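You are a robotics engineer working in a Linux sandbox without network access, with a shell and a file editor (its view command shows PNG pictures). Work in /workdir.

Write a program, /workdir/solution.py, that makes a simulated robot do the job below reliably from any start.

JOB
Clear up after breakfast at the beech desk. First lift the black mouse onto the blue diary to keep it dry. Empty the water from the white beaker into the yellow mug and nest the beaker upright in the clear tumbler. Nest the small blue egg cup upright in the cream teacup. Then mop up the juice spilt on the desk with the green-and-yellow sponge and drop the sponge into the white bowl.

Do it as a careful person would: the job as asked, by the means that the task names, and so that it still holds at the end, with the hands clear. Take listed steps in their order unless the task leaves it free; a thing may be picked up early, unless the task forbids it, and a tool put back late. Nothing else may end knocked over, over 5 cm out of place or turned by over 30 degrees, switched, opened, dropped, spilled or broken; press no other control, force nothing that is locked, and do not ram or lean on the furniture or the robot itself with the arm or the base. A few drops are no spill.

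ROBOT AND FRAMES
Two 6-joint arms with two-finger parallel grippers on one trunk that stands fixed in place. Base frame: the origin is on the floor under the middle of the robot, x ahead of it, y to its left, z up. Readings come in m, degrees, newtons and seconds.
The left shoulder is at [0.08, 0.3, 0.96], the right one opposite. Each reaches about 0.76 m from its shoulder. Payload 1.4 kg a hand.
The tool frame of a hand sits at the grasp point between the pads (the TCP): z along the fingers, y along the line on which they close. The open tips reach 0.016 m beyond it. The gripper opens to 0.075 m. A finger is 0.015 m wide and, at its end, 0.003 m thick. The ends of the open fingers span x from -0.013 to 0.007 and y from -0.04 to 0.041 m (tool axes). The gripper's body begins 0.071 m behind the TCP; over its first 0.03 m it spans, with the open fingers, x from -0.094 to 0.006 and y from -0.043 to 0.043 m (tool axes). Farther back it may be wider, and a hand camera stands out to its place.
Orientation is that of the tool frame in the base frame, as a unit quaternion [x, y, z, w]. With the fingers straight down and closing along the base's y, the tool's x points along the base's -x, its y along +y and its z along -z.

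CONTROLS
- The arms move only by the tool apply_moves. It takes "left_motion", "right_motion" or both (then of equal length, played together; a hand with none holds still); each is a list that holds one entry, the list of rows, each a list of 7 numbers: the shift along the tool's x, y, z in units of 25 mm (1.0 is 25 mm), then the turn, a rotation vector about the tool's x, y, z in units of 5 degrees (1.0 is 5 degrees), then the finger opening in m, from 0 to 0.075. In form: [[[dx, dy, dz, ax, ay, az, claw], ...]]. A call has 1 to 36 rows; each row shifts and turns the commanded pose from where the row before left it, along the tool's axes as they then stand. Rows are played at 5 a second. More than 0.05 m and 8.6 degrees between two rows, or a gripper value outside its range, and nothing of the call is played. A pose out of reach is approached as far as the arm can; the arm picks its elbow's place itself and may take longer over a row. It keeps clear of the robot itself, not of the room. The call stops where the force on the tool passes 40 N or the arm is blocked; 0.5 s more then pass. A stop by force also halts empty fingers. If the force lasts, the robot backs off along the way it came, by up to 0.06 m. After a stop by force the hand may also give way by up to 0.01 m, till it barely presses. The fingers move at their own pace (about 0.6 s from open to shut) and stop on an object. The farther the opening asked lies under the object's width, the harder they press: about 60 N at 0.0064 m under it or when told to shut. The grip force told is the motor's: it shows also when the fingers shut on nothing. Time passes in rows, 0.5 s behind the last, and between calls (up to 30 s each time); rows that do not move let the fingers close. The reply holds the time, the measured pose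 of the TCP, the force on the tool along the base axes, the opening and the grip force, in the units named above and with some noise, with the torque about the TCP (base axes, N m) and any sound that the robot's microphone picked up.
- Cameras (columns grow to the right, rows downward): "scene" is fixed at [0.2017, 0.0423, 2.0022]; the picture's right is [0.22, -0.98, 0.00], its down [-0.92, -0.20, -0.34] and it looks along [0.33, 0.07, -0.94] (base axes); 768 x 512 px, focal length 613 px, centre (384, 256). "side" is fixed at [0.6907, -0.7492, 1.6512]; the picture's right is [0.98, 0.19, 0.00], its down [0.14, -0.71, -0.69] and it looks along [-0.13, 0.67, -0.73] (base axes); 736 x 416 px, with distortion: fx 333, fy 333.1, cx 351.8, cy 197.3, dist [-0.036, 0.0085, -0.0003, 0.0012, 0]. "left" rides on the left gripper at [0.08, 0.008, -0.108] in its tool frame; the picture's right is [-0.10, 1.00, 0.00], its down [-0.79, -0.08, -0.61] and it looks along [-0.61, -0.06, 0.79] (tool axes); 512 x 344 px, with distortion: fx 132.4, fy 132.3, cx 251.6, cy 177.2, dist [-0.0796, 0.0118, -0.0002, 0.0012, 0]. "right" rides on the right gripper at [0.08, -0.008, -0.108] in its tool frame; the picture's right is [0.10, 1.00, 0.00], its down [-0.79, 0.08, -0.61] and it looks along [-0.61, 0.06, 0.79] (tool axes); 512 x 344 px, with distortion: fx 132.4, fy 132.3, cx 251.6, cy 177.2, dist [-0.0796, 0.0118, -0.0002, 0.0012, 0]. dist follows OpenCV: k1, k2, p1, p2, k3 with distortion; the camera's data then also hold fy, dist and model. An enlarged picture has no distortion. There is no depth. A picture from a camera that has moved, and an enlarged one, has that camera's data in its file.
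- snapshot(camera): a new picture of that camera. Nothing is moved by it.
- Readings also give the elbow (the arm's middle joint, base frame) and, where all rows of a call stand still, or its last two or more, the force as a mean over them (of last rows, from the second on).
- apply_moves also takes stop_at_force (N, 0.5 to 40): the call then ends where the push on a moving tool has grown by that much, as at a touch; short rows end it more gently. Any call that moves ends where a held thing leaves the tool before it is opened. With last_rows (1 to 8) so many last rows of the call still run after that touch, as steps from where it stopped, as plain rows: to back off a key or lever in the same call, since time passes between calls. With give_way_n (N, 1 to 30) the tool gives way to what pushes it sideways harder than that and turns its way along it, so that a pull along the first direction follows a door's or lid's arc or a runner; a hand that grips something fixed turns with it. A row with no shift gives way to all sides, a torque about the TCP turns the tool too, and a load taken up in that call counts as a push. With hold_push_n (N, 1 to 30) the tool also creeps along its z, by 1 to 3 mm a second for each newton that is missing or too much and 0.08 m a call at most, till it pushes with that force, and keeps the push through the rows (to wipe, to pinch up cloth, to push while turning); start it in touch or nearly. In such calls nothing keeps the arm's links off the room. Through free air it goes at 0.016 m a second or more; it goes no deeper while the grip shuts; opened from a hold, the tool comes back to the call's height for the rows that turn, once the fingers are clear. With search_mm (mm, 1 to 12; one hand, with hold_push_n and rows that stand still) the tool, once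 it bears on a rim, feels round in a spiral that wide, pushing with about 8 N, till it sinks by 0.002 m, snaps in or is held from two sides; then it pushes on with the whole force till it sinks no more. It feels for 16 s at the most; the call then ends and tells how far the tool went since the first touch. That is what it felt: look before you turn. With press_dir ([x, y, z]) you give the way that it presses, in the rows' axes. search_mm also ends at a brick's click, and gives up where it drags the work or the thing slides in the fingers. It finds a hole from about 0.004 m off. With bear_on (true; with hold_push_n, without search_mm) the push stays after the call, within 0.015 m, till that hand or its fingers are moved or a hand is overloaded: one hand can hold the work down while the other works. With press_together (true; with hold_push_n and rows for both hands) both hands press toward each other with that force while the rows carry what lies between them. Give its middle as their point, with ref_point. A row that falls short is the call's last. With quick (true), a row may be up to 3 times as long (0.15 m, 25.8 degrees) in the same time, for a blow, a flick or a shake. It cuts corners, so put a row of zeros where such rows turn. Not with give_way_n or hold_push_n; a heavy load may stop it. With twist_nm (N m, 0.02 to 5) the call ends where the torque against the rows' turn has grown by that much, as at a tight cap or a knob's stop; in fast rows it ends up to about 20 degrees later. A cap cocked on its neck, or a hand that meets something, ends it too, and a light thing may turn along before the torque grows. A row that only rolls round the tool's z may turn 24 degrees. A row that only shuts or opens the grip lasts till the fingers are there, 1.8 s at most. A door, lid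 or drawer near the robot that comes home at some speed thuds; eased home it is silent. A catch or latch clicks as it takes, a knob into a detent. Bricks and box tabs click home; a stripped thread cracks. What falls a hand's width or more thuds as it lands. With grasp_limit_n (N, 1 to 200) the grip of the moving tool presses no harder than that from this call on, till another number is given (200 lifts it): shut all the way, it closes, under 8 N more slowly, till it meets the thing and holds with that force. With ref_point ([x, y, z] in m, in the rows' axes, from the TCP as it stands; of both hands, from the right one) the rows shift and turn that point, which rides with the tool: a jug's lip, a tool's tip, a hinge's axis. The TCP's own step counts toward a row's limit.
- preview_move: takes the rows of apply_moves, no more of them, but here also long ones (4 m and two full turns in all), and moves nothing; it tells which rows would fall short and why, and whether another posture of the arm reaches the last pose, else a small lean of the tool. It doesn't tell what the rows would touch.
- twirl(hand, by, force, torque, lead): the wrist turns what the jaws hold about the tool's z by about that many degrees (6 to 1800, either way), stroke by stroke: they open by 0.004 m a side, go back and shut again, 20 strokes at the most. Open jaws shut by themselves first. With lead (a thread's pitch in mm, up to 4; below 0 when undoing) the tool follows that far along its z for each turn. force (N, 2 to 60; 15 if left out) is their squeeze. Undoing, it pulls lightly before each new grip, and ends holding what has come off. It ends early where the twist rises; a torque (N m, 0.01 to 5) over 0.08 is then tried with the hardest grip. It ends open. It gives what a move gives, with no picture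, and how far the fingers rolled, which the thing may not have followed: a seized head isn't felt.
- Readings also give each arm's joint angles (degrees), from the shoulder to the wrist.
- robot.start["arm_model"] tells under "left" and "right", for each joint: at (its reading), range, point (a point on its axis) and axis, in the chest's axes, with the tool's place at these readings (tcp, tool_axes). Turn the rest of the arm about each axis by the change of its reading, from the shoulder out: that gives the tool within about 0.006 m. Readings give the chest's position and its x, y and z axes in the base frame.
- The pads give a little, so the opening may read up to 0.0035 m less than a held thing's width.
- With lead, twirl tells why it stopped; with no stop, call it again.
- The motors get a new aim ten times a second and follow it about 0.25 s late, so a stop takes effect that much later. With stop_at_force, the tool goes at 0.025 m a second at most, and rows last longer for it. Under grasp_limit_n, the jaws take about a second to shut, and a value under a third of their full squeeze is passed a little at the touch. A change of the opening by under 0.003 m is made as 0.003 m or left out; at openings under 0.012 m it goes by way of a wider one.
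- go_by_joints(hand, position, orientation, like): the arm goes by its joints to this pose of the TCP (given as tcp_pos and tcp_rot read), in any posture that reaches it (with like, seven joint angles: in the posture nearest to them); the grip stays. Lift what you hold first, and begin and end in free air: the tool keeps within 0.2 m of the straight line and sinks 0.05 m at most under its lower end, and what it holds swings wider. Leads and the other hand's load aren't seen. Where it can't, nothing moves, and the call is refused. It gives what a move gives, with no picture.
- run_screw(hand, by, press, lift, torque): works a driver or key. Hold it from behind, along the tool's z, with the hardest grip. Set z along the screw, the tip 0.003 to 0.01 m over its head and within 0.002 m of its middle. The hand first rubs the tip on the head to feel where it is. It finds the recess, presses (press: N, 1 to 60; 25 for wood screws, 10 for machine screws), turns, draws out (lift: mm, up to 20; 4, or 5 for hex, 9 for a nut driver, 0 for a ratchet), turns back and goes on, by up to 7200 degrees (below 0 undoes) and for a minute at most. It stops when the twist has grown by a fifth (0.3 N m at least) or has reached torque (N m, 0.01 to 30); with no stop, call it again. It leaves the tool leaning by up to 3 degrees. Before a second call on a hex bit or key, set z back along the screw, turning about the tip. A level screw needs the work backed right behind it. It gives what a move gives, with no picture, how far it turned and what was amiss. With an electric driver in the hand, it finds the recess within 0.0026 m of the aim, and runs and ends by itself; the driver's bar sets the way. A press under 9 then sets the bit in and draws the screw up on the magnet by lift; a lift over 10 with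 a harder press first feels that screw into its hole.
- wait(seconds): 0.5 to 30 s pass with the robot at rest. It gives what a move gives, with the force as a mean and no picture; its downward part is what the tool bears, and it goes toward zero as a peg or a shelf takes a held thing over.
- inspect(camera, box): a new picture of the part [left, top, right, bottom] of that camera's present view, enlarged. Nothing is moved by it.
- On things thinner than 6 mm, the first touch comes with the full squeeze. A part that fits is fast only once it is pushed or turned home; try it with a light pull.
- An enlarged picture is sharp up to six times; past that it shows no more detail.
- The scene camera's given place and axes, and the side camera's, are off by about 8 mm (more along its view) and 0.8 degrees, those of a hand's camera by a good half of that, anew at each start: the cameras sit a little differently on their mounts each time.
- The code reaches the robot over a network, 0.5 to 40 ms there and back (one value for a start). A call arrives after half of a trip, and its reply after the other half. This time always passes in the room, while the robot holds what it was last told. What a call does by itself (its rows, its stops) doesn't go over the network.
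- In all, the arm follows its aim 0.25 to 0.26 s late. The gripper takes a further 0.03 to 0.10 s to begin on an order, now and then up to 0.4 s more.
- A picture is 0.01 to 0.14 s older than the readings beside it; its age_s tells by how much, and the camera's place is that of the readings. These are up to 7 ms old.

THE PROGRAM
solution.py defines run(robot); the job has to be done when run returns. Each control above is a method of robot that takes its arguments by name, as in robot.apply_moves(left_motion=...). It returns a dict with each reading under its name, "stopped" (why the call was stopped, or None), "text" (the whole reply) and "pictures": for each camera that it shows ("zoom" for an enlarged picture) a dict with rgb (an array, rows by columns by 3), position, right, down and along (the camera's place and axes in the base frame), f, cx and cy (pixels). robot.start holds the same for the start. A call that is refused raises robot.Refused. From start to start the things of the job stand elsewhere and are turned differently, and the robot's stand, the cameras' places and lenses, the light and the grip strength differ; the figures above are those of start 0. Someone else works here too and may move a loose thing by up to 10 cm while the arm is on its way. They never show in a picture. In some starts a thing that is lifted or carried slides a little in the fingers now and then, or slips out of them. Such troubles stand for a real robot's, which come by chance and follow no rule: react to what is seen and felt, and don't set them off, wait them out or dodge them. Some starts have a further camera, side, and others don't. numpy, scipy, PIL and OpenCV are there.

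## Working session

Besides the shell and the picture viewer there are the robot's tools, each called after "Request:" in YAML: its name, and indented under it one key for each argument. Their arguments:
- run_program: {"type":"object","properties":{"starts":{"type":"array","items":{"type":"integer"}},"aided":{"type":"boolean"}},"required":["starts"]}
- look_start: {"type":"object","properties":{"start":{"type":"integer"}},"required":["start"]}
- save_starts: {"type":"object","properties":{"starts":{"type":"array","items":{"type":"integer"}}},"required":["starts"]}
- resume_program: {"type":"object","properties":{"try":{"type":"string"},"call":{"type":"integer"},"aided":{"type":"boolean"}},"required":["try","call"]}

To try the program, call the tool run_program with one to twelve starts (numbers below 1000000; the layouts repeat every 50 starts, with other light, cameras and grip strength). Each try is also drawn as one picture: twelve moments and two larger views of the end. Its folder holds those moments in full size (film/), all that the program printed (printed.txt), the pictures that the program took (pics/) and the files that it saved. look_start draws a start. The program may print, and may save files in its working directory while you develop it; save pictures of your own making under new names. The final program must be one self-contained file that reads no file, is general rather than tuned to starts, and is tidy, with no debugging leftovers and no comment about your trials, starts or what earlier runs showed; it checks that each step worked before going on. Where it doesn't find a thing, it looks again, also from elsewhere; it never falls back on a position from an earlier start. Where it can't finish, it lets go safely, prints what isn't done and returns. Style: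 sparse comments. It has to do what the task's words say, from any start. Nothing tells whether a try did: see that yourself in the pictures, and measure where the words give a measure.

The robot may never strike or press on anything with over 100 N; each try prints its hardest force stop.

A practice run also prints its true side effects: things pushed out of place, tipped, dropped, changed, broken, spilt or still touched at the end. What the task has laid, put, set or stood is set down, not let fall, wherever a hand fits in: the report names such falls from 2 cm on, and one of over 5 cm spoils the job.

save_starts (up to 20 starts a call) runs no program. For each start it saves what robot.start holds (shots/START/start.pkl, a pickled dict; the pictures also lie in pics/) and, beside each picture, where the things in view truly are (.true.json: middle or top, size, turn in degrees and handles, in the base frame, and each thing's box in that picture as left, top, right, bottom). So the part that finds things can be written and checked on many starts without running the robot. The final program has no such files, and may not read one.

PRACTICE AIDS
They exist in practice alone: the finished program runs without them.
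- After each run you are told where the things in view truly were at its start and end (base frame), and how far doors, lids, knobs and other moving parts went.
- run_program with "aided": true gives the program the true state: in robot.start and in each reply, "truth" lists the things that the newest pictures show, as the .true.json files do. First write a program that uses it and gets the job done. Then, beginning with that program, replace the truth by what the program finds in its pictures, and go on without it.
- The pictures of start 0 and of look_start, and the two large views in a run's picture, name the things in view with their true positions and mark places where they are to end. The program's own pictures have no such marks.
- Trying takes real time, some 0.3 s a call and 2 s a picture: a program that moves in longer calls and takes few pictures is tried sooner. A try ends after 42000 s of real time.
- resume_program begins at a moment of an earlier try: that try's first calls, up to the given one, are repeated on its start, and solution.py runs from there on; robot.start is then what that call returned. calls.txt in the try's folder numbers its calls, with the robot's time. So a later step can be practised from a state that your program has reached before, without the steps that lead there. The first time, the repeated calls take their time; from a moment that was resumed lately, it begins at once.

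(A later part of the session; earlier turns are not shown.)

Request:
run_program:
  starts: [1002,1007,1012,1017,1022,1027,1032,1037,1042,1047]
  aided: false

```text
start 1002: the program ran to its end; ended at 378 s after 291 calls; force stops 0; side effects: none; picture: runs/034_start1002/film.png
truly, at the start (base frame, m): computer mouse middle [0.706, -0.203, 0.81], turned 6.0 degrees; diary middle [0.575, -0.437, 0.8], turned 2.0 degrees; tape water cup middle [0.705, 0.082, 0.835], turned 159.0 degrees; mug middle [0.561, 0.045, 0.837], turned -60.0 degrees; tumbler middle [0.633, 0.199, 0.836], turned -65.0 degrees; egg cup middle [0.659, -0.311, 0.821], turned 21.0 degrees; teacup middle [0.579, -0.159, 0.821], turned -62.0 degrees; sponge middle [0.75, 0.293, 0.806]; cereal bowl middle [0.645, 0.468, 0.824], turned 172.0 degrees; audio lead middle [0.776, -0.351, 0.792]; keyboard minus key middle [0.801, -0.183, 0.82], slid to -0.0 (shut 0.0, open 0.002); keyboard plus key middle [0.801, -0.143, 0.82], slid to -0.0 (shut 0.0, open 0.002); keyboard key y middle [0.818, 0.166, 0.817], slid to -0.0 (shut 0.0, open 0.002)
truly, at the end (base frame, m): computer mouse middle [0.592, -0.437, 0.83], turned -92.0 degrees; diary middle [0.575, -0.437, 0.8], turned 4.0 degrees; tape water cup middle [0.612, 0.227, 0.847], turned 173.0 degrees; mug middle [0.561, 0.045, 0.837], turned -60.0 degrees; tumbler middle [0.611, 0.23, 0.836], turned -58.0 degrees; egg cup middle [0.573, -0.148, 0.828], turned 39.0 degrees; teacup middle [0.579, -0.159, 0.821], turned -62.0 degrees; sponge middle [0.647, 0.467, 0.83]; cereal bowl middle [0.645, 0.468, 0.824], turned 171.0 degrees
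truly, parts that move: keyboard minus key slides from 0 (shut) to 2 (open) mm: -0 at the start, -0 to -0 on the way, -0 at the end; keyboard plus key slides from 0 (shut) to 2 (open) mm: -0 at the start, -0 to -0 on the way, -0 at the end; keyboard key y slides from 0 (shut) to 2 (open) mm: -0 at the start, -0 to -0 on the way, -0 at the end; keyboard key x slides from 0 (shut) to 2 (open) mm: -0 at the start, -0 to -0 on the way, -0 at the end; keyboard key c slides from 0 (shut) to 2 (open) mm: -0 at the start, -0 to -0 on the way, -0 at the end; keyboard space key slides from 0 (shut) to 2 (open) mm: -0 at the start, -0 to -0 on the way, -0 at the end; keyboard key a slides from 0 (shut) to 2 (open) mm: -0 at the start, -0 to -0 on the way, -0 at the end; keyboard key s slides from 0 (shut) to 2 (open) mm: -0 at the start, -0 to -0 on the way, -0 at the end
All done.

start 1007: the program ran to its end; ended at 266 s after 196 calls; force stops 0; side effects: none; picture: runs/034_start1007/film.png
truly, at the start (base frame, m): computer mouse middle [0.64, -0.26, 0.81], turned -90.0 degrees; diary middle [0.525, -0.387, 0.8], turned 2.0 degrees; tape water cup middle [0.652, 0.035, 0.835], turned 92.0 degrees; mug middle [0.541, 0.036, 0.837], turned -122.0 degrees; tumbler middle [0.552, 0.242, 0.836], turned 113.0 degrees; egg cup middle [0.646, -0.177, 0.821], turned -142.0 degrees; teacup middle [0.501, -0.145, 0.821], turned -81.0 degrees; sponge middle [0.658, 0.264, 0.806]; cereal bowl middle [0.591, 0.58, 0.824], turned 85.0 degrees; audio lead middle [0.726, -0.301, 0.792]; keyboard key y middle [0.768, 0.216, 0.817], slid to -0.0 (shut 0.0, open 0.002); keyboard space key middle [0.743, 0.132, 0.818], slid to -0.0 (shut 0.0, open 0.002); keyboard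 key x middle [0.768, 0.196, 0.817], slid to -0.0 (shut 0.0, open 0.002); keyboard minus key middle [0.751, -0.133, 0.82], slid to -0.0 (shut 0.0, open 0.002); keyboard key c middle [0.768, 0.177, 0.818], slid to -0.0 (shut 0.0, open 0.002); keyboard key v middle [0.768, 0.157, 0.818], slid to -0.0 (shut 0.0, open 0.002)
truly, at the end (base frame, m): computer mouse middle [0.539, -0.388, 0.83], turned -92.0 degrees; diary middle [0.525, -0.387, 0.8], turned 6.0 degrees; tape water cup middle [0.555, 0.241, 0.847], turned 122.0 degrees; mug middle [0.541, 0.036, 0.837], turned -122.0 degrees; tumbler middle [0.552, 0.242, 0.836], turned 113.0 degrees; egg cup middle [0.499, -0.132, 0.828], turned -144.0 degrees; teacup middle [0.501, -0.145, 0.821], turned -81.0 degrees; sponge middle [0.593, 0.582, 0.831]; cereal bowl middle [0.591, 0.58, 0.824], turned 85.0 degrees
truly, parts that move: keyboard key y slides from 0 (shut) to 2 (open) mm: -0 at the start, -0 to -0 on the way, -0 at the end; keyboard space key slides from 0 (shut) to 2 (open) mm: -0 at the start, -0 to -0 on the way, -0 at the end; keyboard key x slides from 0 (shut) to 2 (open) mm: -0 at the start, -0 to -0 on the way, -0 at the end; keyboard minus key slides from 0 (shut) to 2 (open) mm: -0 at the start, -0 to -0 on the way, -0 at the end; keyboard key c slides from 0 (shut) to 2 (open) mm: -0 at the start, -0 to -0 on the way, -0 at the end; keyboard key v slides from 0 (shut) to 2 (open) mm: -0 at the start, -0 to -0 on the way, -0 at the end; keyboard plus key slides from 0 (shut) to 2 (open) mm: -0 at the start, -0 to -0 on the way, -0 at the end; keyboard right key slides from 0 (shut) to 2 (open) mm: -0 at the start, -0 to -0 on the way, -0 at the end
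All done.

start 1012: the program did not end by itself; ended at 168 s after 139 calls; force stops 0; side effects: none; picture: runs/034_start1012/film.png
truly, at the start (base frame, m): computer mouse middle [0.64, -0.36, 0.81], turned -90.0 degrees; diary middle [0.525, -0.487, 0.8], turned 2.0 degrees; tape water cup middle [0.577, 0.058, 0.835], turned 0.0 degrees; mug middle [0.514, -0.052, 0.837], turned -142.0 degrees; tumbler middle [0.57, 0.16, 0.836], turned -90.0 degrees; egg cup middle [0.533, -0.33, 0.821], turned 17.0 degrees; teacup middle [0.634, -0.209, 0.821], turned -112.0 degrees; sponge middle [0.676, 0.231, 0.806]; cereal bowl middle [0.535, 0.494, 0.824], turned -17.0 degrees; audio lead middle [0.726, -0.401, 0.792]; keyboard minus key middle [0.751, -0.233, 0.82], slid to -0.0 (shut 0.0, open 0.002); keyboard plus key middle [0.751, -0.193, 0.82], slid to -0.0 (shut 0.0, open 0.002); keyboard right key middle [0.779, -0.233, 0.82], slid to -0.0 (shut 0.0, open 0.002); keyboard left key middle [0.779, -0.193, 0.82], slid to -0.0 (shut 0.0, open 0.002); memory stick dock middle [0.76, 0.48, 0.802], turned -90.0 degrees; keyboard key y middle [0.768, 0.116, 0.817], slid to -0.0 (shut 0.0, open 0.002)
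truly, at the end (base frame, m): computer mouse middle [0.537, -0.488, 0.83], turned -91.0 degrees; diary middle [0.525, -0.487, 0.8], turned 7.0 degrees; tape water cup middle [0.574, 0.161, 0.847], turned -7.0 degrees; mug middle [0.514, -0.052, 0.837], turned -142.0 degrees; tumbler middle [0.57, 0.16, 0.836], turned -90.0 degrees; egg cup middle [0.638, -0.198, 0.828], turned 27.0 degrees; teacup middle [0.634, -0.209, 0.821], turned -112.0 degrees; sponge middle [0.676, 0.231, 0.806]; cereal bowl middle [0.535, 0.494, 0.824], turned -17.0 degrees
truly, parts that move: keyboard minus key slides from 0 (shut) to 2 (open) mm: -0 at the start, -0 to -0 on the way, -0 at the end; keyboard plus key slides from 0 (shut) to 2 (open) mm: -0 at the start, -0 to -0 on the way, -0 at the end; keyboard right key slides from 0 (shut) to 2 (open) mm: -0 at the start, -0 to -0 on the way, -0 at the end; keyboard left key slides from 0 (shut) to 2 (open) mm: -0 at the start, -0 to -0 on the way, -0 at the end; keyboard key y slides from 0 (shut) to 2 (open) mm: -0 at the start, -0 to -0 on the way, -0 at the end; keyboard down key slides from 0 (shut) to 2 (open) mm: -0 at the start, -0 to -0 on the way, -0 at the end; keyboard up key slides from 0 (shut) to 2 (open) mm: -0 at the start, -0 to -0 on the way, -0 at the end; keyboard key x slides from 0 (shut) to 2 (open) mm: -0 at the start, -0 to -0 on the way, -0 at the end

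start 1017: the program ran to its end; ended at 298 s after 212 calls; force stops 0; side effects: none; picture: runs/034_start1017/film.png
truly, at the start (base frame, m): computer mouse middle [0.682, -0.261, 0.81], turned 119.0 degrees; diary middle [0.575, -0.387, 0.8], turned 2.0 degrees; tape water cup middle [0.666, 0.18, 0.835], turned 132.0 degrees; mug middle [0.689, -0.06, 0.837], turned -86.0 degrees; tumbler middle [0.55, 0.235, 0.836], turned -137.0 degrees; egg cup middle [0.548, -0.235, 0.821], turned -18.0 degrees; teacup middle [0.564, -0.087, 0.821], turned -100.0 degrees; sponge middle [0.727, 0.329, 0.806]; cereal bowl middle [0.6, 0.647, 0.824], turned 84.0 degrees; audio lead middle [0.776, -0.301, 0.792]; keyboard key y middle [0.818, 0.216, 0.817], slid to -0.0 (shut 0.0, open 0.002); keyboard space key middle [0.793, 0.132, 0.818], slid to -0.0 (shut 0.0, open 0.002); keyboard key x middle [0.818, 0.196, 0.817], slid to -0.0 (shut 0.0, open 0.002); keyboard minus key middle [0.801, -0.133, 0.82], slid to -0.0 (shut 0.0, open 0.002); keyboard key c middle [0.818, 0.177, 0.818], slid to -0.0 (shut 0.0, open 0.002)
truly, at the end (base frame, m): computer mouse middle [0.588, -0.389, 0.83], turned 96.0 degrees; diary middle [0.575, -0.387, 0.8], turned 10.0 degrees; tape water cup middle [0.553, 0.234, 0.847], turned 81.0 degrees; mug middle [0.689, -0.06, 0.837], turned -86.0 degrees; tumbler middle [0.55, 0.235, 0.836], turned -137.0 degrees; egg cup middle [0.566, -0.075, 0.828], turned 0.0 degrees; teacup middle [0.564, -0.087, 0.821], turned -100.0 degrees; sponge middle [0.603, 0.648, 0.831]; cereal bowl middle [0.6, 0.647, 0.824], turned 84.0 degrees
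truly, parts that move: keyboard key y slides from 0 (shut) to 2 (open) mm: -0 at the start, -0 to -0 on the way, -0 at the end; keyboard space key slides from 0 (shut) to 2 (open) mm: -0 at the start, -0 to -0 on the way, -0 at the end; keyboard key x slides from 0 (shut) to 2 (open) mm: -0 at the start, -0 to -0 on the way, -0 at the end; keyboard minus key slides from 0 (shut) to 2 (open) mm: -0 at the start, -0 to -0 on the way, -0 at the end; keyboard key c slides from 0 (shut) to 2 (open) mm: -0 at the start, -0 to -0 on the way, -0 at the end; keyboard key v slides from 0 (shut) to 2 (open) mm: -0 at the start, -0 to -0 on the way, -0 at the end; keyboard key a slides from 0 (shut) to 2 (open) mm: -0 at the start, -0 to -0 on the way, -0 at the end; keyboard key s slides from 0 (shut) to 2 (open) mm: -0 at the start, -0 to -0 on the way, -0 at the end
All done.

start 1022: the program ran to its end; ended at 250 s after 173 calls; force stops 0; side effects: none; picture: runs/034_start1022/film.png
truly, at the start (base frame, m): computer mouse middle [0.67, -0.31, 0.81], turned -96.0 degrees; diary middle [0.575, -0.437, 0.8], turned 2.0 degrees; tape water cup middle [0.678, -0.004, 0.835], turned 172.0 degrees; mug middle [0.558, 0.003, 0.837], turned -20.0 degrees; tumbler middle [0.599, 0.167, 0.836], turned 56.0 degrees; egg cup middle [0.566, -0.303, 0.821], turned 84.0 degrees; teacup middle [0.611, -0.178, 0.821], turned -164.0 degrees; sponge middle [0.728, 0.287, 0.806]; cereal bowl middle [0.61, 0.527, 0.824], turned -13.0 degrees; audio lead middle [0.776, -0.351, 0.792]; keyboard minus key middle [0.801, -0.183, 0.82], slid to -0.0 (shut 0.0, open 0.002); keyboard plus key middle [0.801, -0.143, 0.82], slid to -0.0 (shut 0.0, open 0.002); keyboard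 key y middle [0.818, 0.166, 0.817], slid to -0.0 (shut 0.0, open 0.002)
truly, at the end (base frame, m): computer mouse middle [0.587, -0.439, 0.83], turned -87.0 degrees; diary middle [0.575, -0.437, 0.8], turned 8.0 degrees; tape water cup middle [0.603, 0.166, 0.847], turned -173.0 degrees; mug middle [0.558, 0.003, 0.837], turned -20.0 degrees; tumbler middle [0.599, 0.167, 0.836], turned 56.0 degrees; egg cup middle [0.623, -0.175, 0.828], turned 97.0 degrees; teacup middle [0.611, -0.178, 0.821], turned -164.0 degrees; sponge middle [0.612, 0.529, 0.831]; cereal bowl middle [0.61, 0.527, 0.824], turned -13.0 degrees
truly, parts that move: keyboard minus key slides from 0 (shut) to 2 (open) mm: -0 at the start, -0 to -0 on the way, -0 at the end; keyboard plus key slides from 0 (shut) to 2 (open) mm: -0 at the start, -0 to -0 on the way, -0 at the end; keyboard key y slides from 0 (shut) to 2 (open) mm: -0 at the start, -0 to -0 on the way, -0 at the end; keyboard key x slides from 0 (shut) to 2 (open) mm: -0 at the start, -0 to -0 on the way, -0 at the end; keyboard key c slides from 0 (shut) to 2 (open) mm: -0 at the start, -0 to -0 on the way, -0 at the end; keyboard space key slides from 0 (shut) to 2 (open) mm: -0 at the start, -0 to -0 on the way, -0 at the end; keyboard key a slides from 0 (shut) to 2 (open) mm: -0 at the start, -0 to -0 on the way, -0 at the end; keyboard key s slides from 0 (shut) to 2 (open) mm: -0 at the start, -0 to -0 on the way, -0 at the end
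All done.

start 1027: the program ran to its end; ended at 232 s after 169 calls; force stops 0; side effects: none; picture: runs/034_start1027/film.png
truly, at the start (base frame, m): computer mouse middle [0.625, -0.232, 0.81], turned -96.0 degrees; diary middle [0.525, -0.387, 0.8], turned 2.0 degrees; tape water cup middle [0.641, 0.106, 0.835], turned -119.0 degrees; mug middle [0.507, 0.102, 0.837], turned -78.0 degrees; tumbler middle [0.618, 0.278, 0.836], turned -85.0 degrees; egg cup middle [0.514, -0.258, 0.821], turned -138.0 degrees; teacup middle [0.617, -0.069, 0.821], turned -82.0 degrees; sponge middle [0.688, 0.396, 0.806]; cereal bowl middle [0.611, 0.552, 0.824], turned 64.0 degrees; audio lead middle [0.726, -0.301, 0.792]; keyboard key y middle [0.768, 0.216, 0.817], slid to -0.0 (shut 0.0, open 0.002); keyboard space key middle [0.743, 0.132, 0.818], slid to -0.0 (shut 0.0, open 0.002); keyboard key x middle [0.768, 0.196, 0.817], slid to -0.0 (shut 0.0, open 0.002); keyboard key c middle [0.768, 0.177, 0.818], slid to -0.0 (shut 0.0, open 0.002); keyboard minus key middle [0.751, -0.133, 0.82], slid to -0.0 (shut 0.0, open 0.002); keyboard key v middle [0.768, 0.157, 0.818], slid to -0.0 (shut 0.0, open 0.002)
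truly, at the end (base frame, m): computer mouse middle [0.534, -0.387, 0.83], turned -91.0 degrees; diary middle [0.525, -0.387, 0.8], turned 3.0 degrees; tape water cup middle [0.622, 0.277, 0.847], turned -79.0 degrees; mug middle [0.507, 0.102, 0.837], turned -78.0 degrees; tumbler middle [0.618, 0.278, 0.836], turned -85.0 degrees; egg cup middle [0.615, -0.057, 0.828], turned -119.0 degrees; teacup middle [0.617, -0.069, 0.821], turned -82.0 degrees; sponge middle [0.612, 0.552, 0.83]; cereal bowl middle [0.611, 0.552, 0.824], turned 64.0 degrees
truly, parts that move: keyboard key y slides from 0 (shut) to 2 (open) mm: -0 at the start, -0 to -0 on the way, -0 at the end; keyboard space key slides from 0 (shut) to 2 (open) mm: -0 at the start, -0 to -0 on the way, -0 at the end; keyboard key x slides from 0 (shut) to 2 (open) mm: -0 at the start, -0 to -0 on the way, -0 at the end; keyboard key c slides from 0 (shut) to 2 (open) mm: -0 at the start, -0 to -0 on the way, -0 at the end; keyboard minus key slides from 0 (shut) to 2 (open) mm: -0 at the start, -0 to -0 on the way, -0 at the end; keyboard key v slides from 0 (shut) to 2 (open) mm: -0 at the start, -0 to -0 on the way, -0 at the end; keyboard plus key slides from 0 (shut) to 2 (open) mm: -0 at the start, -0 to -0 on the way, -0 at the end; keyboard right key slides from 0 (shut) to 2 (open) mm: -0 at the start, -0 to -0 on the way, -0 at the end
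All done.

start 1032: the program ran to its end; ended at 265 s after 197 calls; force stops 0; side effects: none; picture: runs/034_start1032/film.png
truly, at the start (base frame, m): computer mouse middle [0.604, -0.251, 0.81], turned -89.0 degrees; diary middle [0.525, -0.387, 0.8], turned 2.0 degrees; tape water cup middle [0.591, 0.156, 0.835], turned 123.0 degrees; mug middle [0.57, 0.043, 0.837], turned -162.0 degrees; tumbler middle [0.63, 0.263, 0.836], turned 93.0 degrees; egg cup middle [0.485, -0.219, 0.821], turned 87.0 degrees; teacup middle [0.601, -0.13, 0.821], turned 61.0 degrees; sponge middle [0.699, 0.434, 0.806]; cereal bowl middle [0.555, 0.52, 0.824], turned -92.0 degrees; audio lead middle [0.726, -0.301, 0.792]; keyboard key y middle [0.768, 0.216, 0.817], slid to -0.0 (shut 0.0, open 0.002); keyboard space key middle [0.743, 0.132, 0.818], slid to -0.0 (shut 0.0, open 0.002); keyboard key x middle [0.768, 0.196, 0.817], slid to -0.0 (shut 0.0, open 0.002); keyboard minus key middle [0.751, -0.133, 0.82], slid to -0.0 (shut 0.0, open 0.002); keyboard key c middle [0.768, 0.177, 0.818], slid to -0.0 (shut 0.0, open 0.002); keyboard key v middle [0.768, 0.157, 0.818], slid to -0.0 (shut 0.0, open 0.002)
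truly, at the end (base frame, m): computer mouse middle [0.534, -0.388, 0.83], turned -90.0 degrees; diary middle [0.525, -0.387, 0.8], turned 6.0 degrees; tape water cup middle [0.632, 0.261, 0.847], turned 133.0 degrees; mug middle [0.57, 0.043, 0.837], turned -162.0 degrees; tumbler middle [0.63, 0.263, 0.836], turned 93.0 degrees; egg cup middle [0.594, -0.14, 0.828], turned 94.0 degrees; teacup middle [0.601, -0.13, 0.821], turned 61.0 degrees; sponge middle [0.558, 0.52, 0.831]; cereal bowl middle [0.555, 0.52, 0.824], turned -92.0 degrees
truly, parts that move: keyboard key y slides from 0 (shut) to 2 (open) mm: -0 at the start, -0 to -0 on the way, -0 at the end; keyboard space key slides from 0 (shut) to 2 (open) mm: -0 at the start, -0 to -0 on the way, -0 at the end; keyboard key x slides from 0 (shut) to 2 (open) mm: -0 at the start, -0 to -0 on the way, -0 at the end; keyboard minus key slides from 0 (shut) to 2 (open) mm: -0 at the start, -0 to -0 on the way, -0 at the end; keyboard key c slides from 0 (shut) to 2 (open) mm: -0 at the start, -0 to -0 on the way, -0 at the end; keyboard key v slides from 0 (shut) to 2 (open) mm: -0 at the start, -0 to -0 on the way, -0 at the end; keyboard plus key slides from 0 (shut) to 2 (open) mm: -0 at the start, -0 to -0 on the way, -0 at the end; keyboard right key slides from 0 (shut) to 2 (open) mm: -0 at the start, -0 to -0 on the way, -0 at the end
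All done.

start 1037: the program ran to its end; ended at 287 s after 211 calls; force stops 0; side effects: none; picture: runs/034_start1037/film.png
truly, at the start (base frame, m): computer mouse middle [0.652, -0.292, 0.81], turned -176.0 degrees; diary middle [0.525, -0.437, 0.8], turned 2.0 degrees; tape water cup middle [0.661, 0.064, 0.835], turned -87.0 degrees; mug middle [0.553, 0.079, 0.837], turned -113.0 degrees; tumbler middle [0.551, 0.206, 0.836], turned -7.0 degrees; egg cup middle [0.503, -0.277, 0.821], turned 100.0 degrees; teacup middle [0.506, -0.153, 0.821], turned -67.0 degrees; sponge middle [0.709, 0.302, 0.806]; cereal bowl middle [0.573, 0.593, 0.824], turned -78.0 degrees; audio lead middle [0.726, -0.351, 0.792]; keyboard minus key middle [0.751, -0.183, 0.82], slid to -0.0 (shut 0.0, open 0.002); keyboard plus key middle [0.751, -0.143, 0.82], slid to -0.0 (shut 0.0, open 0.002); keyboard key y middle [0.768, 0.166, 0.817], slid to -0.0 (shut 0.0, open 0.002); keyboard right key middle [0.779, -0.183, 0.82], slid to -0.0 (shut 0.0, open 0.002); keyboard key x middle [0.768, 0.146, 0.817], slid to -0.0 (shut 0.0, open 0.002); keyboard space key middle [0.743, 0.082, 0.818], slid to -0.0 (shut 0.0, open 0.002)
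truly, at the end (base frame, m): computer mouse middle [0.536, -0.438, 0.83], turned 89.0 degrees; diary middle [0.525, -0.437, 0.8], turned 5.0 degrees; tape water cup middle [0.553, 0.21, 0.847], turned -99.0 degrees; mug middle [0.553, 0.079, 0.837], turned -113.0 degrees; tumbler middle [0.551, 0.206, 0.836], turned -7.0 degrees; egg cup middle [0.502, -0.142, 0.828], turned 123.0 degrees; teacup middle [0.506, -0.153, 0.821], turned -67.0 degrees; sponge middle [0.576, 0.594, 0.831]; cereal bowl middle [0.573, 0.593, 0.824], turned -78.0 degrees
truly, parts that move: keyboard minus key slides from 0 (shut) to 2 (open) mm: -0 at the start, -0 to -0 on the way, -0 at the end; keyboard plus key slides from 0 (shut) to 2 (open) mm: -0 at the start, -0 to -0 on the way, -0 at the end; keyboard key y slides from 0 (shut) to 2 (open) mm: -0 at the start, -0 to -0 on the way, -0 at the end; keyboard right key slides from 0 (shut) to 2 (open) mm: -0 at the start, -0 to -0 on the way, -0 at the end; keyboard key x slides from 0 (shut) to 2 (open) mm: -0 at the start, -0 to -0 on the way, -0 at the end; keyboard space key slides from 0 (shut) to 2 (open) mm: -0 at the start, -0 to -0 on the way, -0 at the end; keyboard left key slides from 0 (shut) to 2 (open) mm: -0 at the start, -0 to -0 on the way, -0 at the end; keyboard down key slides from 0 (shut) to 2 (open) mm: -0 at the start, -0 to -0 on the way, -0 at the end
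All done.

start 1042: the program ran to its end; ended at 289 s after 219 calls; force stops 0; side effects: none; picture: runs/034_start1042/film.png
truly, at the start (base frame, m): computer mouse middle [0.677, -0.307, 0.81], turned -74.0 degrees; diary middle [0.575, -0.437, 0.8], turned 2.0 degrees; tape water cup middle [0.562, 0.134, 0.835], turned -32.0 degrees; mug middle [0.572, -0.029, 0.837], turned -75.0 degrees; tumbler middle [0.708, 0.202, 0.836], turned -173.0 degrees; egg cup middle [0.535, -0.242, 0.821], turned 48.0 degrees; teacup middle [0.678, -0.168, 0.821], turned -94.0 degrees; sponge middle [0.743, 0.332, 0.806]; cereal bowl middle [0.597, 0.482, 0.824], turned -63.0 degrees; audio lead middle [0.776, -0.351, 0.792]; keyboard minus key middle [0.801, -0.183, 0.82], slid to -0.0 (shut 0.0, open 0.002); keyboard plus key middle [0.801, -0.143, 0.82], slid to -0.0 (shut 0.0, open 0.002); keyboard key y middle [0.818, 0.166, 0.817], slid to -0.0 (shut 0.0, open 0.002)
truly, at the end (base frame, m): computer mouse middle [0.587, -0.439, 0.83], turned -89.0 degrees; diary middle [0.575, -0.437, 0.8], turned 9.0 degrees; tape water cup middle [0.712, 0.202, 0.847], turned -28.0 degrees; mug middle [0.572, -0.029, 0.837], turned -75.0 degrees; tumbler middle [0.708, 0.202, 0.836], turned -173.0 degrees; egg cup middle [0.68, -0.156, 0.828], turned 54.0 degrees; teacup middle [0.678, -0.168, 0.821], turned -94.0 degrees; sponge middle [0.599, 0.484, 0.83]; cereal bowl middle [0.597, 0.482, 0.824], turned -63.0 degrees
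truly, parts that move: keyboard minus key slides from 0 (shut) to 2 (open) mm: -0 at the start, -0 to -0 on the way, -0 at the end; keyboard plus key slides from 0 (shut) to 2 (open) mm: -0 at the start, -0 to -0 on the way, -0 at the end; keyboard key y slides from 0 (shut) to 2 (open) mm: -0 at the start, -0 to -0 on the way, -0 at the end; keyboard key x slides from 0 (shut) to 2 (open) mm: -0 at the start, -0 to -0 on the way, -0 at the end; keyboard key c slides from 0 (shut) to 2 (open) mm: -0 at the start, -0 to -0 on the way, -0 at the end; keyboard space key slides from 0 (shut) to 2 (open) mm: -0 at the start, -0 to -0 on the way, -0 at the end; keyboard key a slides from 0 (shut) to 2 (open) mm: -0 at the start, -0 to -0 on the way, -0 at the end; keyboard key s slides from 0 (shut) to 2 (open) mm: -0 at the start, -0 to -0 on the way, -0 at the end
All done.

start 1047: the program ran to its end; ended at 298 s after 213 calls; force stops 0; side effects: none; picture: runs/034_start1047/film.png
truly, at the start (base frame, m): computer mouse middle [0.602, -0.26, 0.81], turned -179.0 degrees; diary middle [0.525, -0.387, 0.8], turned 2.0 degrees; tape water cup middle [0.662, 0.071, 0.835], turned -166.0 degrees; mug middle [0.522, 0.053, 0.837], turned -45.0 degrees; tumbler middle [0.647, 0.257, 0.836], turned -74.0 degrees; egg cup middle [0.523, -0.243, 0.821], turned 64.0 degrees; teacup middle [0.507, -0.12, 0.821], turned 92.0 degrees; sponge middle [0.711, 0.385, 0.806]; cereal bowl middle [0.618, 0.576, 0.824], turned 159.0 degrees; audio lead middle [0.726, -0.301, 0.792]; keyboard key y middle [0.768, 0.216, 0.817], slid to -0.0 (shut 0.0, open 0.002); keyboard space key middle [0.743, 0.132, 0.818], slid to -0.0 (shut 0.0, open 0.002);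 keyboard key x middle [0.768, 0.196, 0.817], slid to -0.0 (shut 0.0, open 0.002); keyboard key c middle [0.768, 0.177, 0.818], slid to -0.0 (shut 0.0, open 0.002); keyboard minus key middle [0.751, -0.133, 0.82], slid to -0.0 (shut 0.0, open 0.002); keyboard key v middle [0.768, 0.157, 0.818], slid to -0.0 (shut 0.0, open 0.002)
truly, at the end (base frame, m): computer mouse middle [0.537, -0.387, 0.83], turned -90.0 degrees; diary middle [0.525, -0.387, 0.8], turned 5.0 degrees; tape water cup middle [0.643, 0.257, 0.847], turned -140.0 degrees; mug middle [0.522, 0.053, 0.837], turned -45.0 degrees; tumbler middle [0.647, 0.257, 0.836], turned -74.0 degrees; egg cup middle [0.508, -0.132, 0.828], turned 77.0 degrees; teacup middle [0.507, -0.12, 0.821], turned 92.0 degrees; sponge middle [0.618, 0.579, 0.83]; cereal bowl middle [0.618, 0.576, 0.824], turned 159.0 degrees
truly, parts that move: keyboard key y slides from 0 (shut) to 2 (open) mm: -0 at the start, -0 to -0 on the way, -0 at the end; keyboard space key slides from 0 (shut) to 2 (open) mm: -0 at the start, -0 to -0 on the way, -0 at the end; keyboard key x slides from 0 (shut) to 2 (open) mm: -0 at the start, -0 to -0 on the way, -0 at the end; keyboard key c slides from 0 (shut) to 2 (open) mm: -0 at the start, -0 to -0 on the way, -0 at the end; keyboard minus key slides from 0 (shut) to 2 (open) mm: -0 at the start, -0 to -0 on the way, -0 at the end; keyboard key v slides from 0 (shut) to 2 (open) mm: -0 at the start, -0 to -0 on the way, -0 at the end; keyboard plus key slides from 0 (shut) to 2 (open) mm: -0 at the start, -0 to -0 on the way, -0 at the end; keyboard right key slides from 0 (shut) to 2 (open) mm: -0 at the start, -0 to -0 on the way, -0 at the end
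All done.
```

```bash
cd /workdir; r=runs/034_start1012; ls -la --time-style=full-iso $r | head; echo "printed:"; cat $r/printed.txt; tail -14 $r/calls.txt; ls -la --time-style=full-iso $r/pics | tail -6; for x in runs/034_*; do echo $x $(ls -la --time-style=full-iso $x/pics | awk 'NR>3{print $7}' | sort | sed -n '1p;$p' | cut -c1-8); done; echo; ls -la --time-style=full-iso runs/033_start3 | head -8; tail -3 runs/033_start3/log.txt | cut -c1-160; free -m; df -h /workdir /tmp | cat; cat /sys/fs/cgroup/memory.max /sys/fs/cgroup/memory.peak /sys/fs/cgroup/memory.events 2>&1 | head -12; dmesg 2>&1 | tail -5
```

```text
total 1684
drwxr-xr-x   4 agent agent    4096 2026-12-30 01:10:00.384118814 +0000 .
drwxr-xr-x 188 agent agent    4096 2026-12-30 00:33:13.744217911 +0000 ..
-rw-r--r--   1 agent agent    2845 1970-01-01 00:00:00.000000000 +0000 calls.txt
drwxr-xr-x   2 agent agent    4096 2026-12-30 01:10:00.116118826 +0000 film
-rw-r--r--   1 agent agent 1595262 1970-01-01 00:00:00.000000000 +0000 film.png
drwxr-xr-x   2 agent agent    4096 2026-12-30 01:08:16.752633450 +0000 pics
-rw-r--r--   1 agent agent       0 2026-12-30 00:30:34.181207465 +0000 printed.txt
-rw-r--r--   1 agent agent  105445 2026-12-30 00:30:33.603289591 +0000 solution.py
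printed:
126 158.2 s inspect
127 159.9 s apply_moves
128 160.8 s apply_moves
129 162.1 s apply_moves
130 164.2 s apply_moves
131 167.8 s apply_moves
132 167.8 s snapshot
133 167.8 s inspect
134 167.9 s inspect
135 167.9 s inspect
136 167.9 s inspect
137 168.0 s inspect
138 168.0 s inspect
139 168.0 s inspect
-rw-r--r-- 1 agent agent    197 1970-01-01 00:00:00.000000000 +0000 158_zoom.json
-rw-r--r-- 1 agent agent 552191 1970-01-01 00:00:00.000000000 +0000 158_zoom.png
-rw-r--r-- 1 agent agent    198 1970-01-01 00:00:00.000000000 +0000 159_zoom.json
-rw-r--r-- 1 agent agent 545290 1970-01-01 00:00:00.000000000 +0000 159_zoom.png
-rw-r--r-- 1 agent agent    198 1970-01-01 00:00:00.000000000 +0000 160_zoom.json
-rw-r--r-- 1 agent agent 523651 1970-01-01 00:00:00.000000000 +0000 160_zoom.png
runs/034_start1002 00:00:00 00:00:00
runs/034_start1007 00:00:00 00:00:00
runs/034_start1012 00:00:00 00:00:00
runs/034_start1017 00:00:00 00:00:00
runs/034_start1022 00:00:00 00:00:00
runs/034_start1027 00:00:00 00:00:00
runs/034_start1032 00:00:00 00:00:00
runs/034_start1037 00:00:00 00:00:00
runs/034_start1042 00:00:00 00:00:00
runs/034_start1047 00:00:00 00:00:00

total 3440
drwxr-xr-x   4 agent agent   4096 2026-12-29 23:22:41.720407967 +0000 .
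drwxr-xr-x 188 agent agent   4096 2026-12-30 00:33:13.744217911 +0000 ..
drwxr-xr-x   2 agent agent  12288 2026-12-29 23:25:19.780400869 +0000 .link
-rw-r--r--   1 agent agent  87114 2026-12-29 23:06:30.205734124 +0000 film_rel1_side.jpg
-rw-r--r--   1 agent agent  91274 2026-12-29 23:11:54.640530974 +0000 film_rel2_side.jpg
-rw-r--r--   1 agent agent  13615 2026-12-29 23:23:54.816404684 +0000 log.txt
-rw-r--r--   1 agent agent  52265 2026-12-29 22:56:43.467277211 +0000 look002.jpg
 213.1   grip r 66.0 -> 65.8 F 0.1
 215.0   move r 1 [ 536.9 -269.6  873.5] [17.8 29.7 -0.3] err [ 2.3 -1.7  1.8] 0.5 F [ 1.4  1.  -2.5]
 217.7   move r 3 [ 300. -300.  960.] [-0. 15.  0.] err [1.7 1.8 4.2] 0.9 F [3.3 1.  0.3]
               total        used        free      shared  buff/cache   available
Mem:            3984         367        3616          13         247        3617
Swap:              0           0           0
Filesystem      Size  Used Avail Use% Mounted on
/dev/vda        252G   23G   59G  28% /
/dev/vda        252G   23G   59G  28% /
cat: /sys/fs/cgroup/memory.max: No such file or directory
cat: /sys/fs/cgroup/memory.peak: No such file or directory
cat: /sys/fs/cgroup/memory.events: No such file or directory
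bash: line 177: dmesg: command not found
```

```bash
cd /workdir && OMP_NUM_THREADS=1 python3 tools/ends.py $(ls -d runs/034_* | grep -v 1012)
```

```text
(no output)
```

View /workdir/view/a.png

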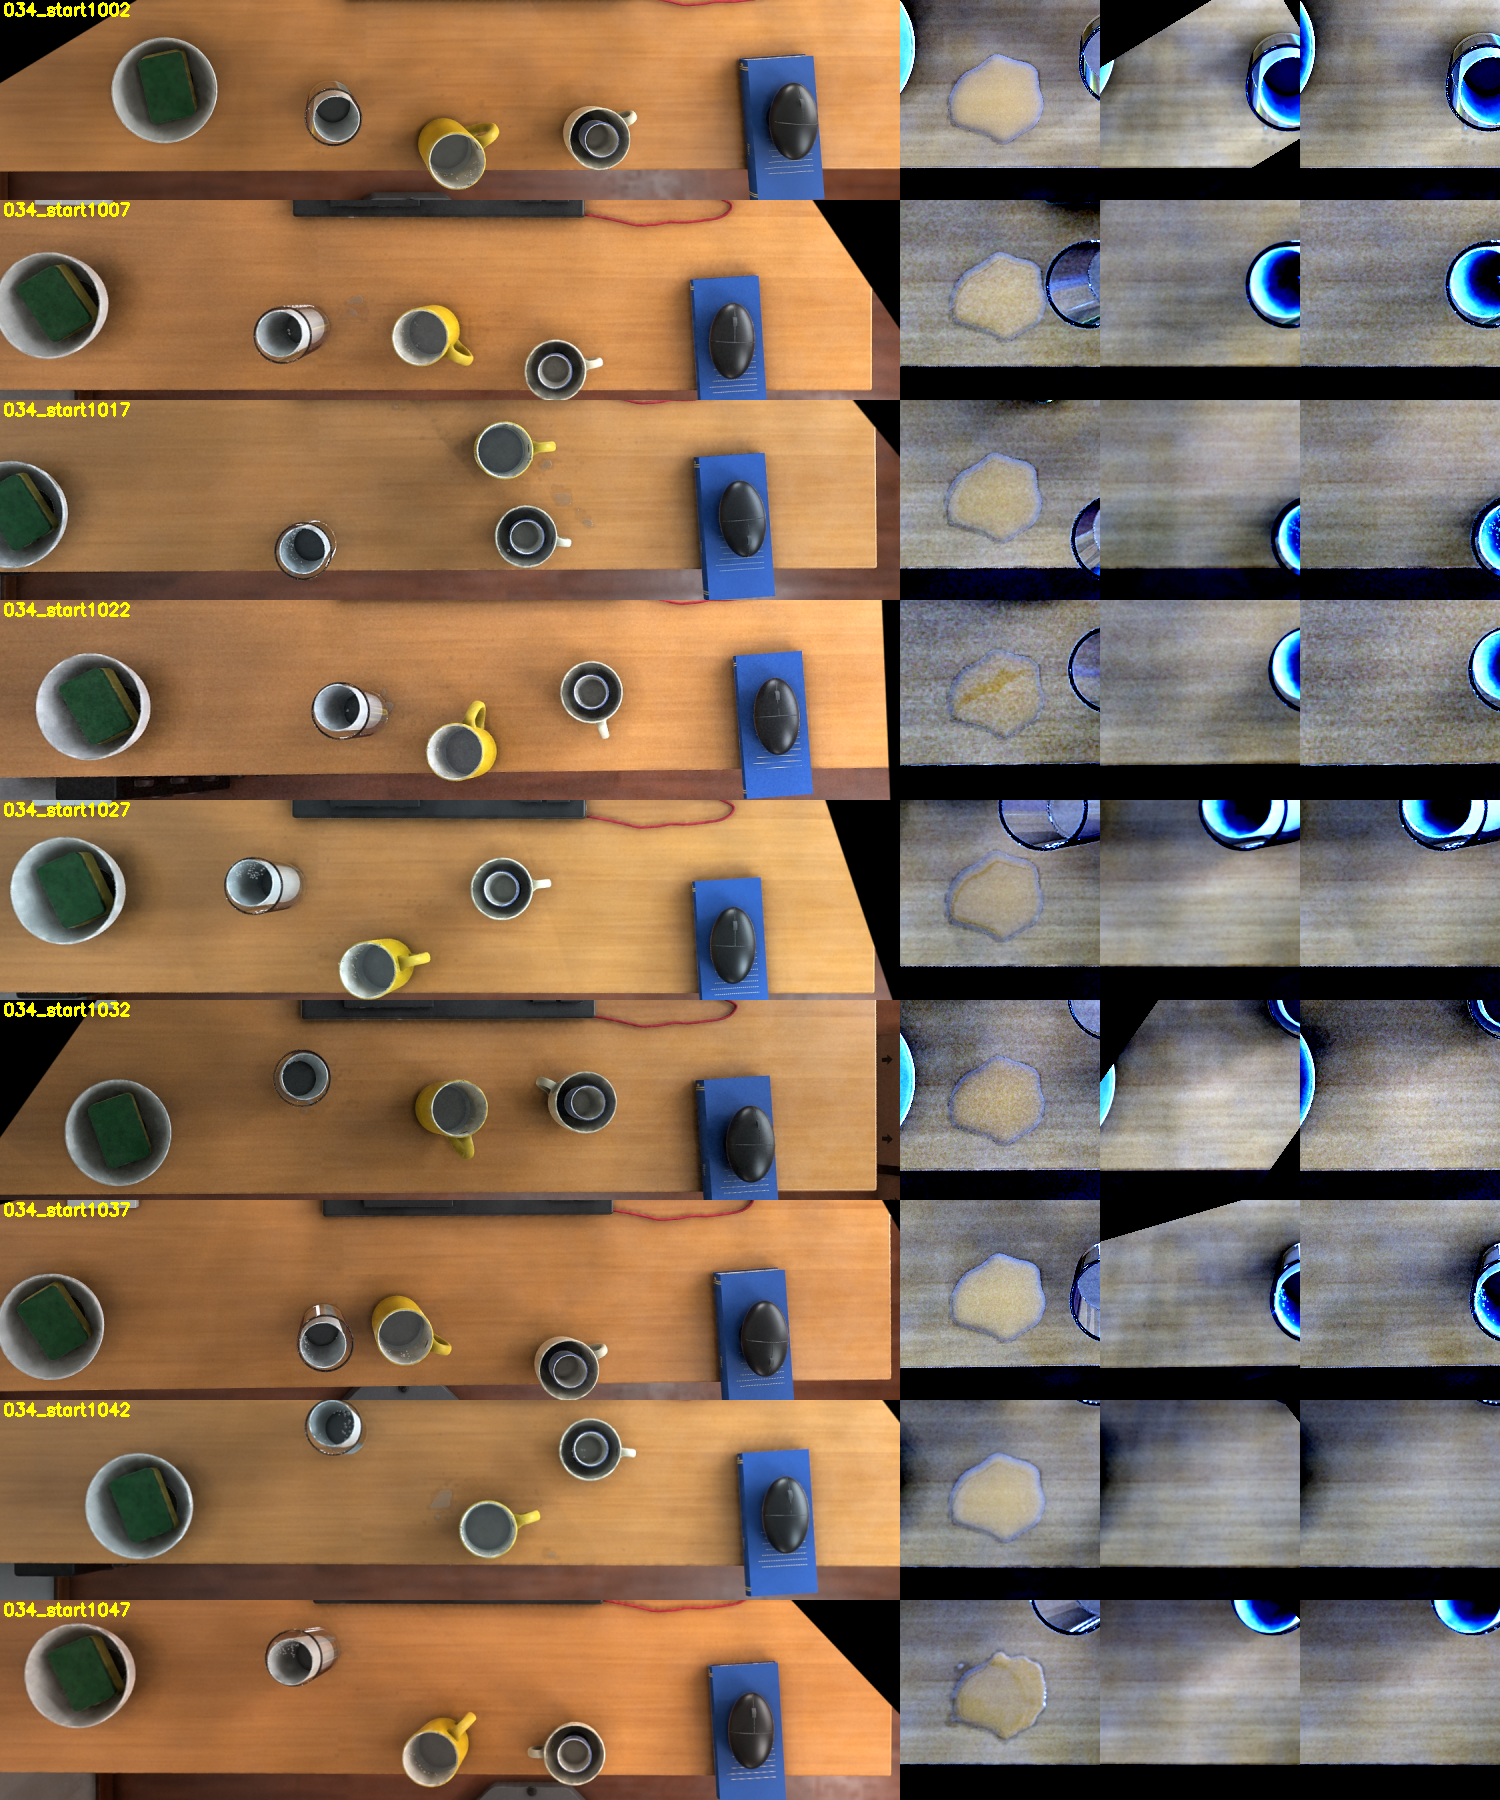

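```bash
cd /workdir; ls; ls src lib tools; ls runs | tail -30; ls runs/034_start1012; ls runs/034_start1012/pics | tail -20; tail -15 runs/034_start1012/calls.txt; free -m
```

```text
build.py
exp
lib
pics
runs
shots
solution.py
src
src_017
src_020
src_022
src_025
src_026
src_027
src_028
src_034
start0
tools
view
lib:
__pycache__
closeup.py
dev.py
ed.py
kin.py
plain.py
surv.py
tail.py
truth.py

src:
a_base.py
b_shapes.py
c_view.py
d_arm.py
e_survey.py
f_hand.py
g_plan.py
h_job.py

tools:
after.py
ba.py
both.py
brief.sh
cache_surveys.py
disturb.py
eggcrops.py
ends.py
holds.py
margins.py
margins2.py
mont.py
moved.py
nudges.py
plan_all.py
plan_pour.py
playdata.py
relocate.py
routes.py
slid2.py
slides.py
surveys.py
topple_plan.py
031_start3
031_start5
031_start9
031_start92
032_start0
032_start13
032_start21
032_start26
032_start3
032_start5
032_start9
032_start92
033_start13
033_start17
033_start26
033_start3
033_start31
033_start42
033_start5
033_start9
034_start1002
034_start1007
034_start1012
034_start1017
034_start1022
034_start1027
034_start1032
034_start1037
034_start1042
034_start1047
calls.txt
film
film.png
pics
printed.txt
solution.py
144_zoom.json
144_zoom.png
146_zoom.json
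146_zoom.png
153_scene.json
153_scene.png
154_zoom.json
154_zoom.png
155_zoom.json
155_zoom.png
156_zoom.json
156_zoom.png
157_zoom.json
157_zoom.png
158_zoom.json
158_zoom.png
159_zoom.json
159_zoom.png
160_zoom.json
160_zoom.png
125 158.2 s apply_moves
126 158.2 s inspect
127 159.9 s apply_moves
128 160.8 s apply_moves
129 162.1 s apply_moves
130 164.2 s apply_moves
131 167.8 s apply_moves
132 167.8 s snapshot
133 167.8 s inspect
134 167.9 s inspect
135 167.9 s inspect
136 167.9 s inspect
137 168.0 s inspect
138 168.0 s inspect
139 168.0 s inspect
               total        used        free      shared  buff/cache   available
Mem:            3984         350        3394          13         487        3634
Swap:              0           0           0
```

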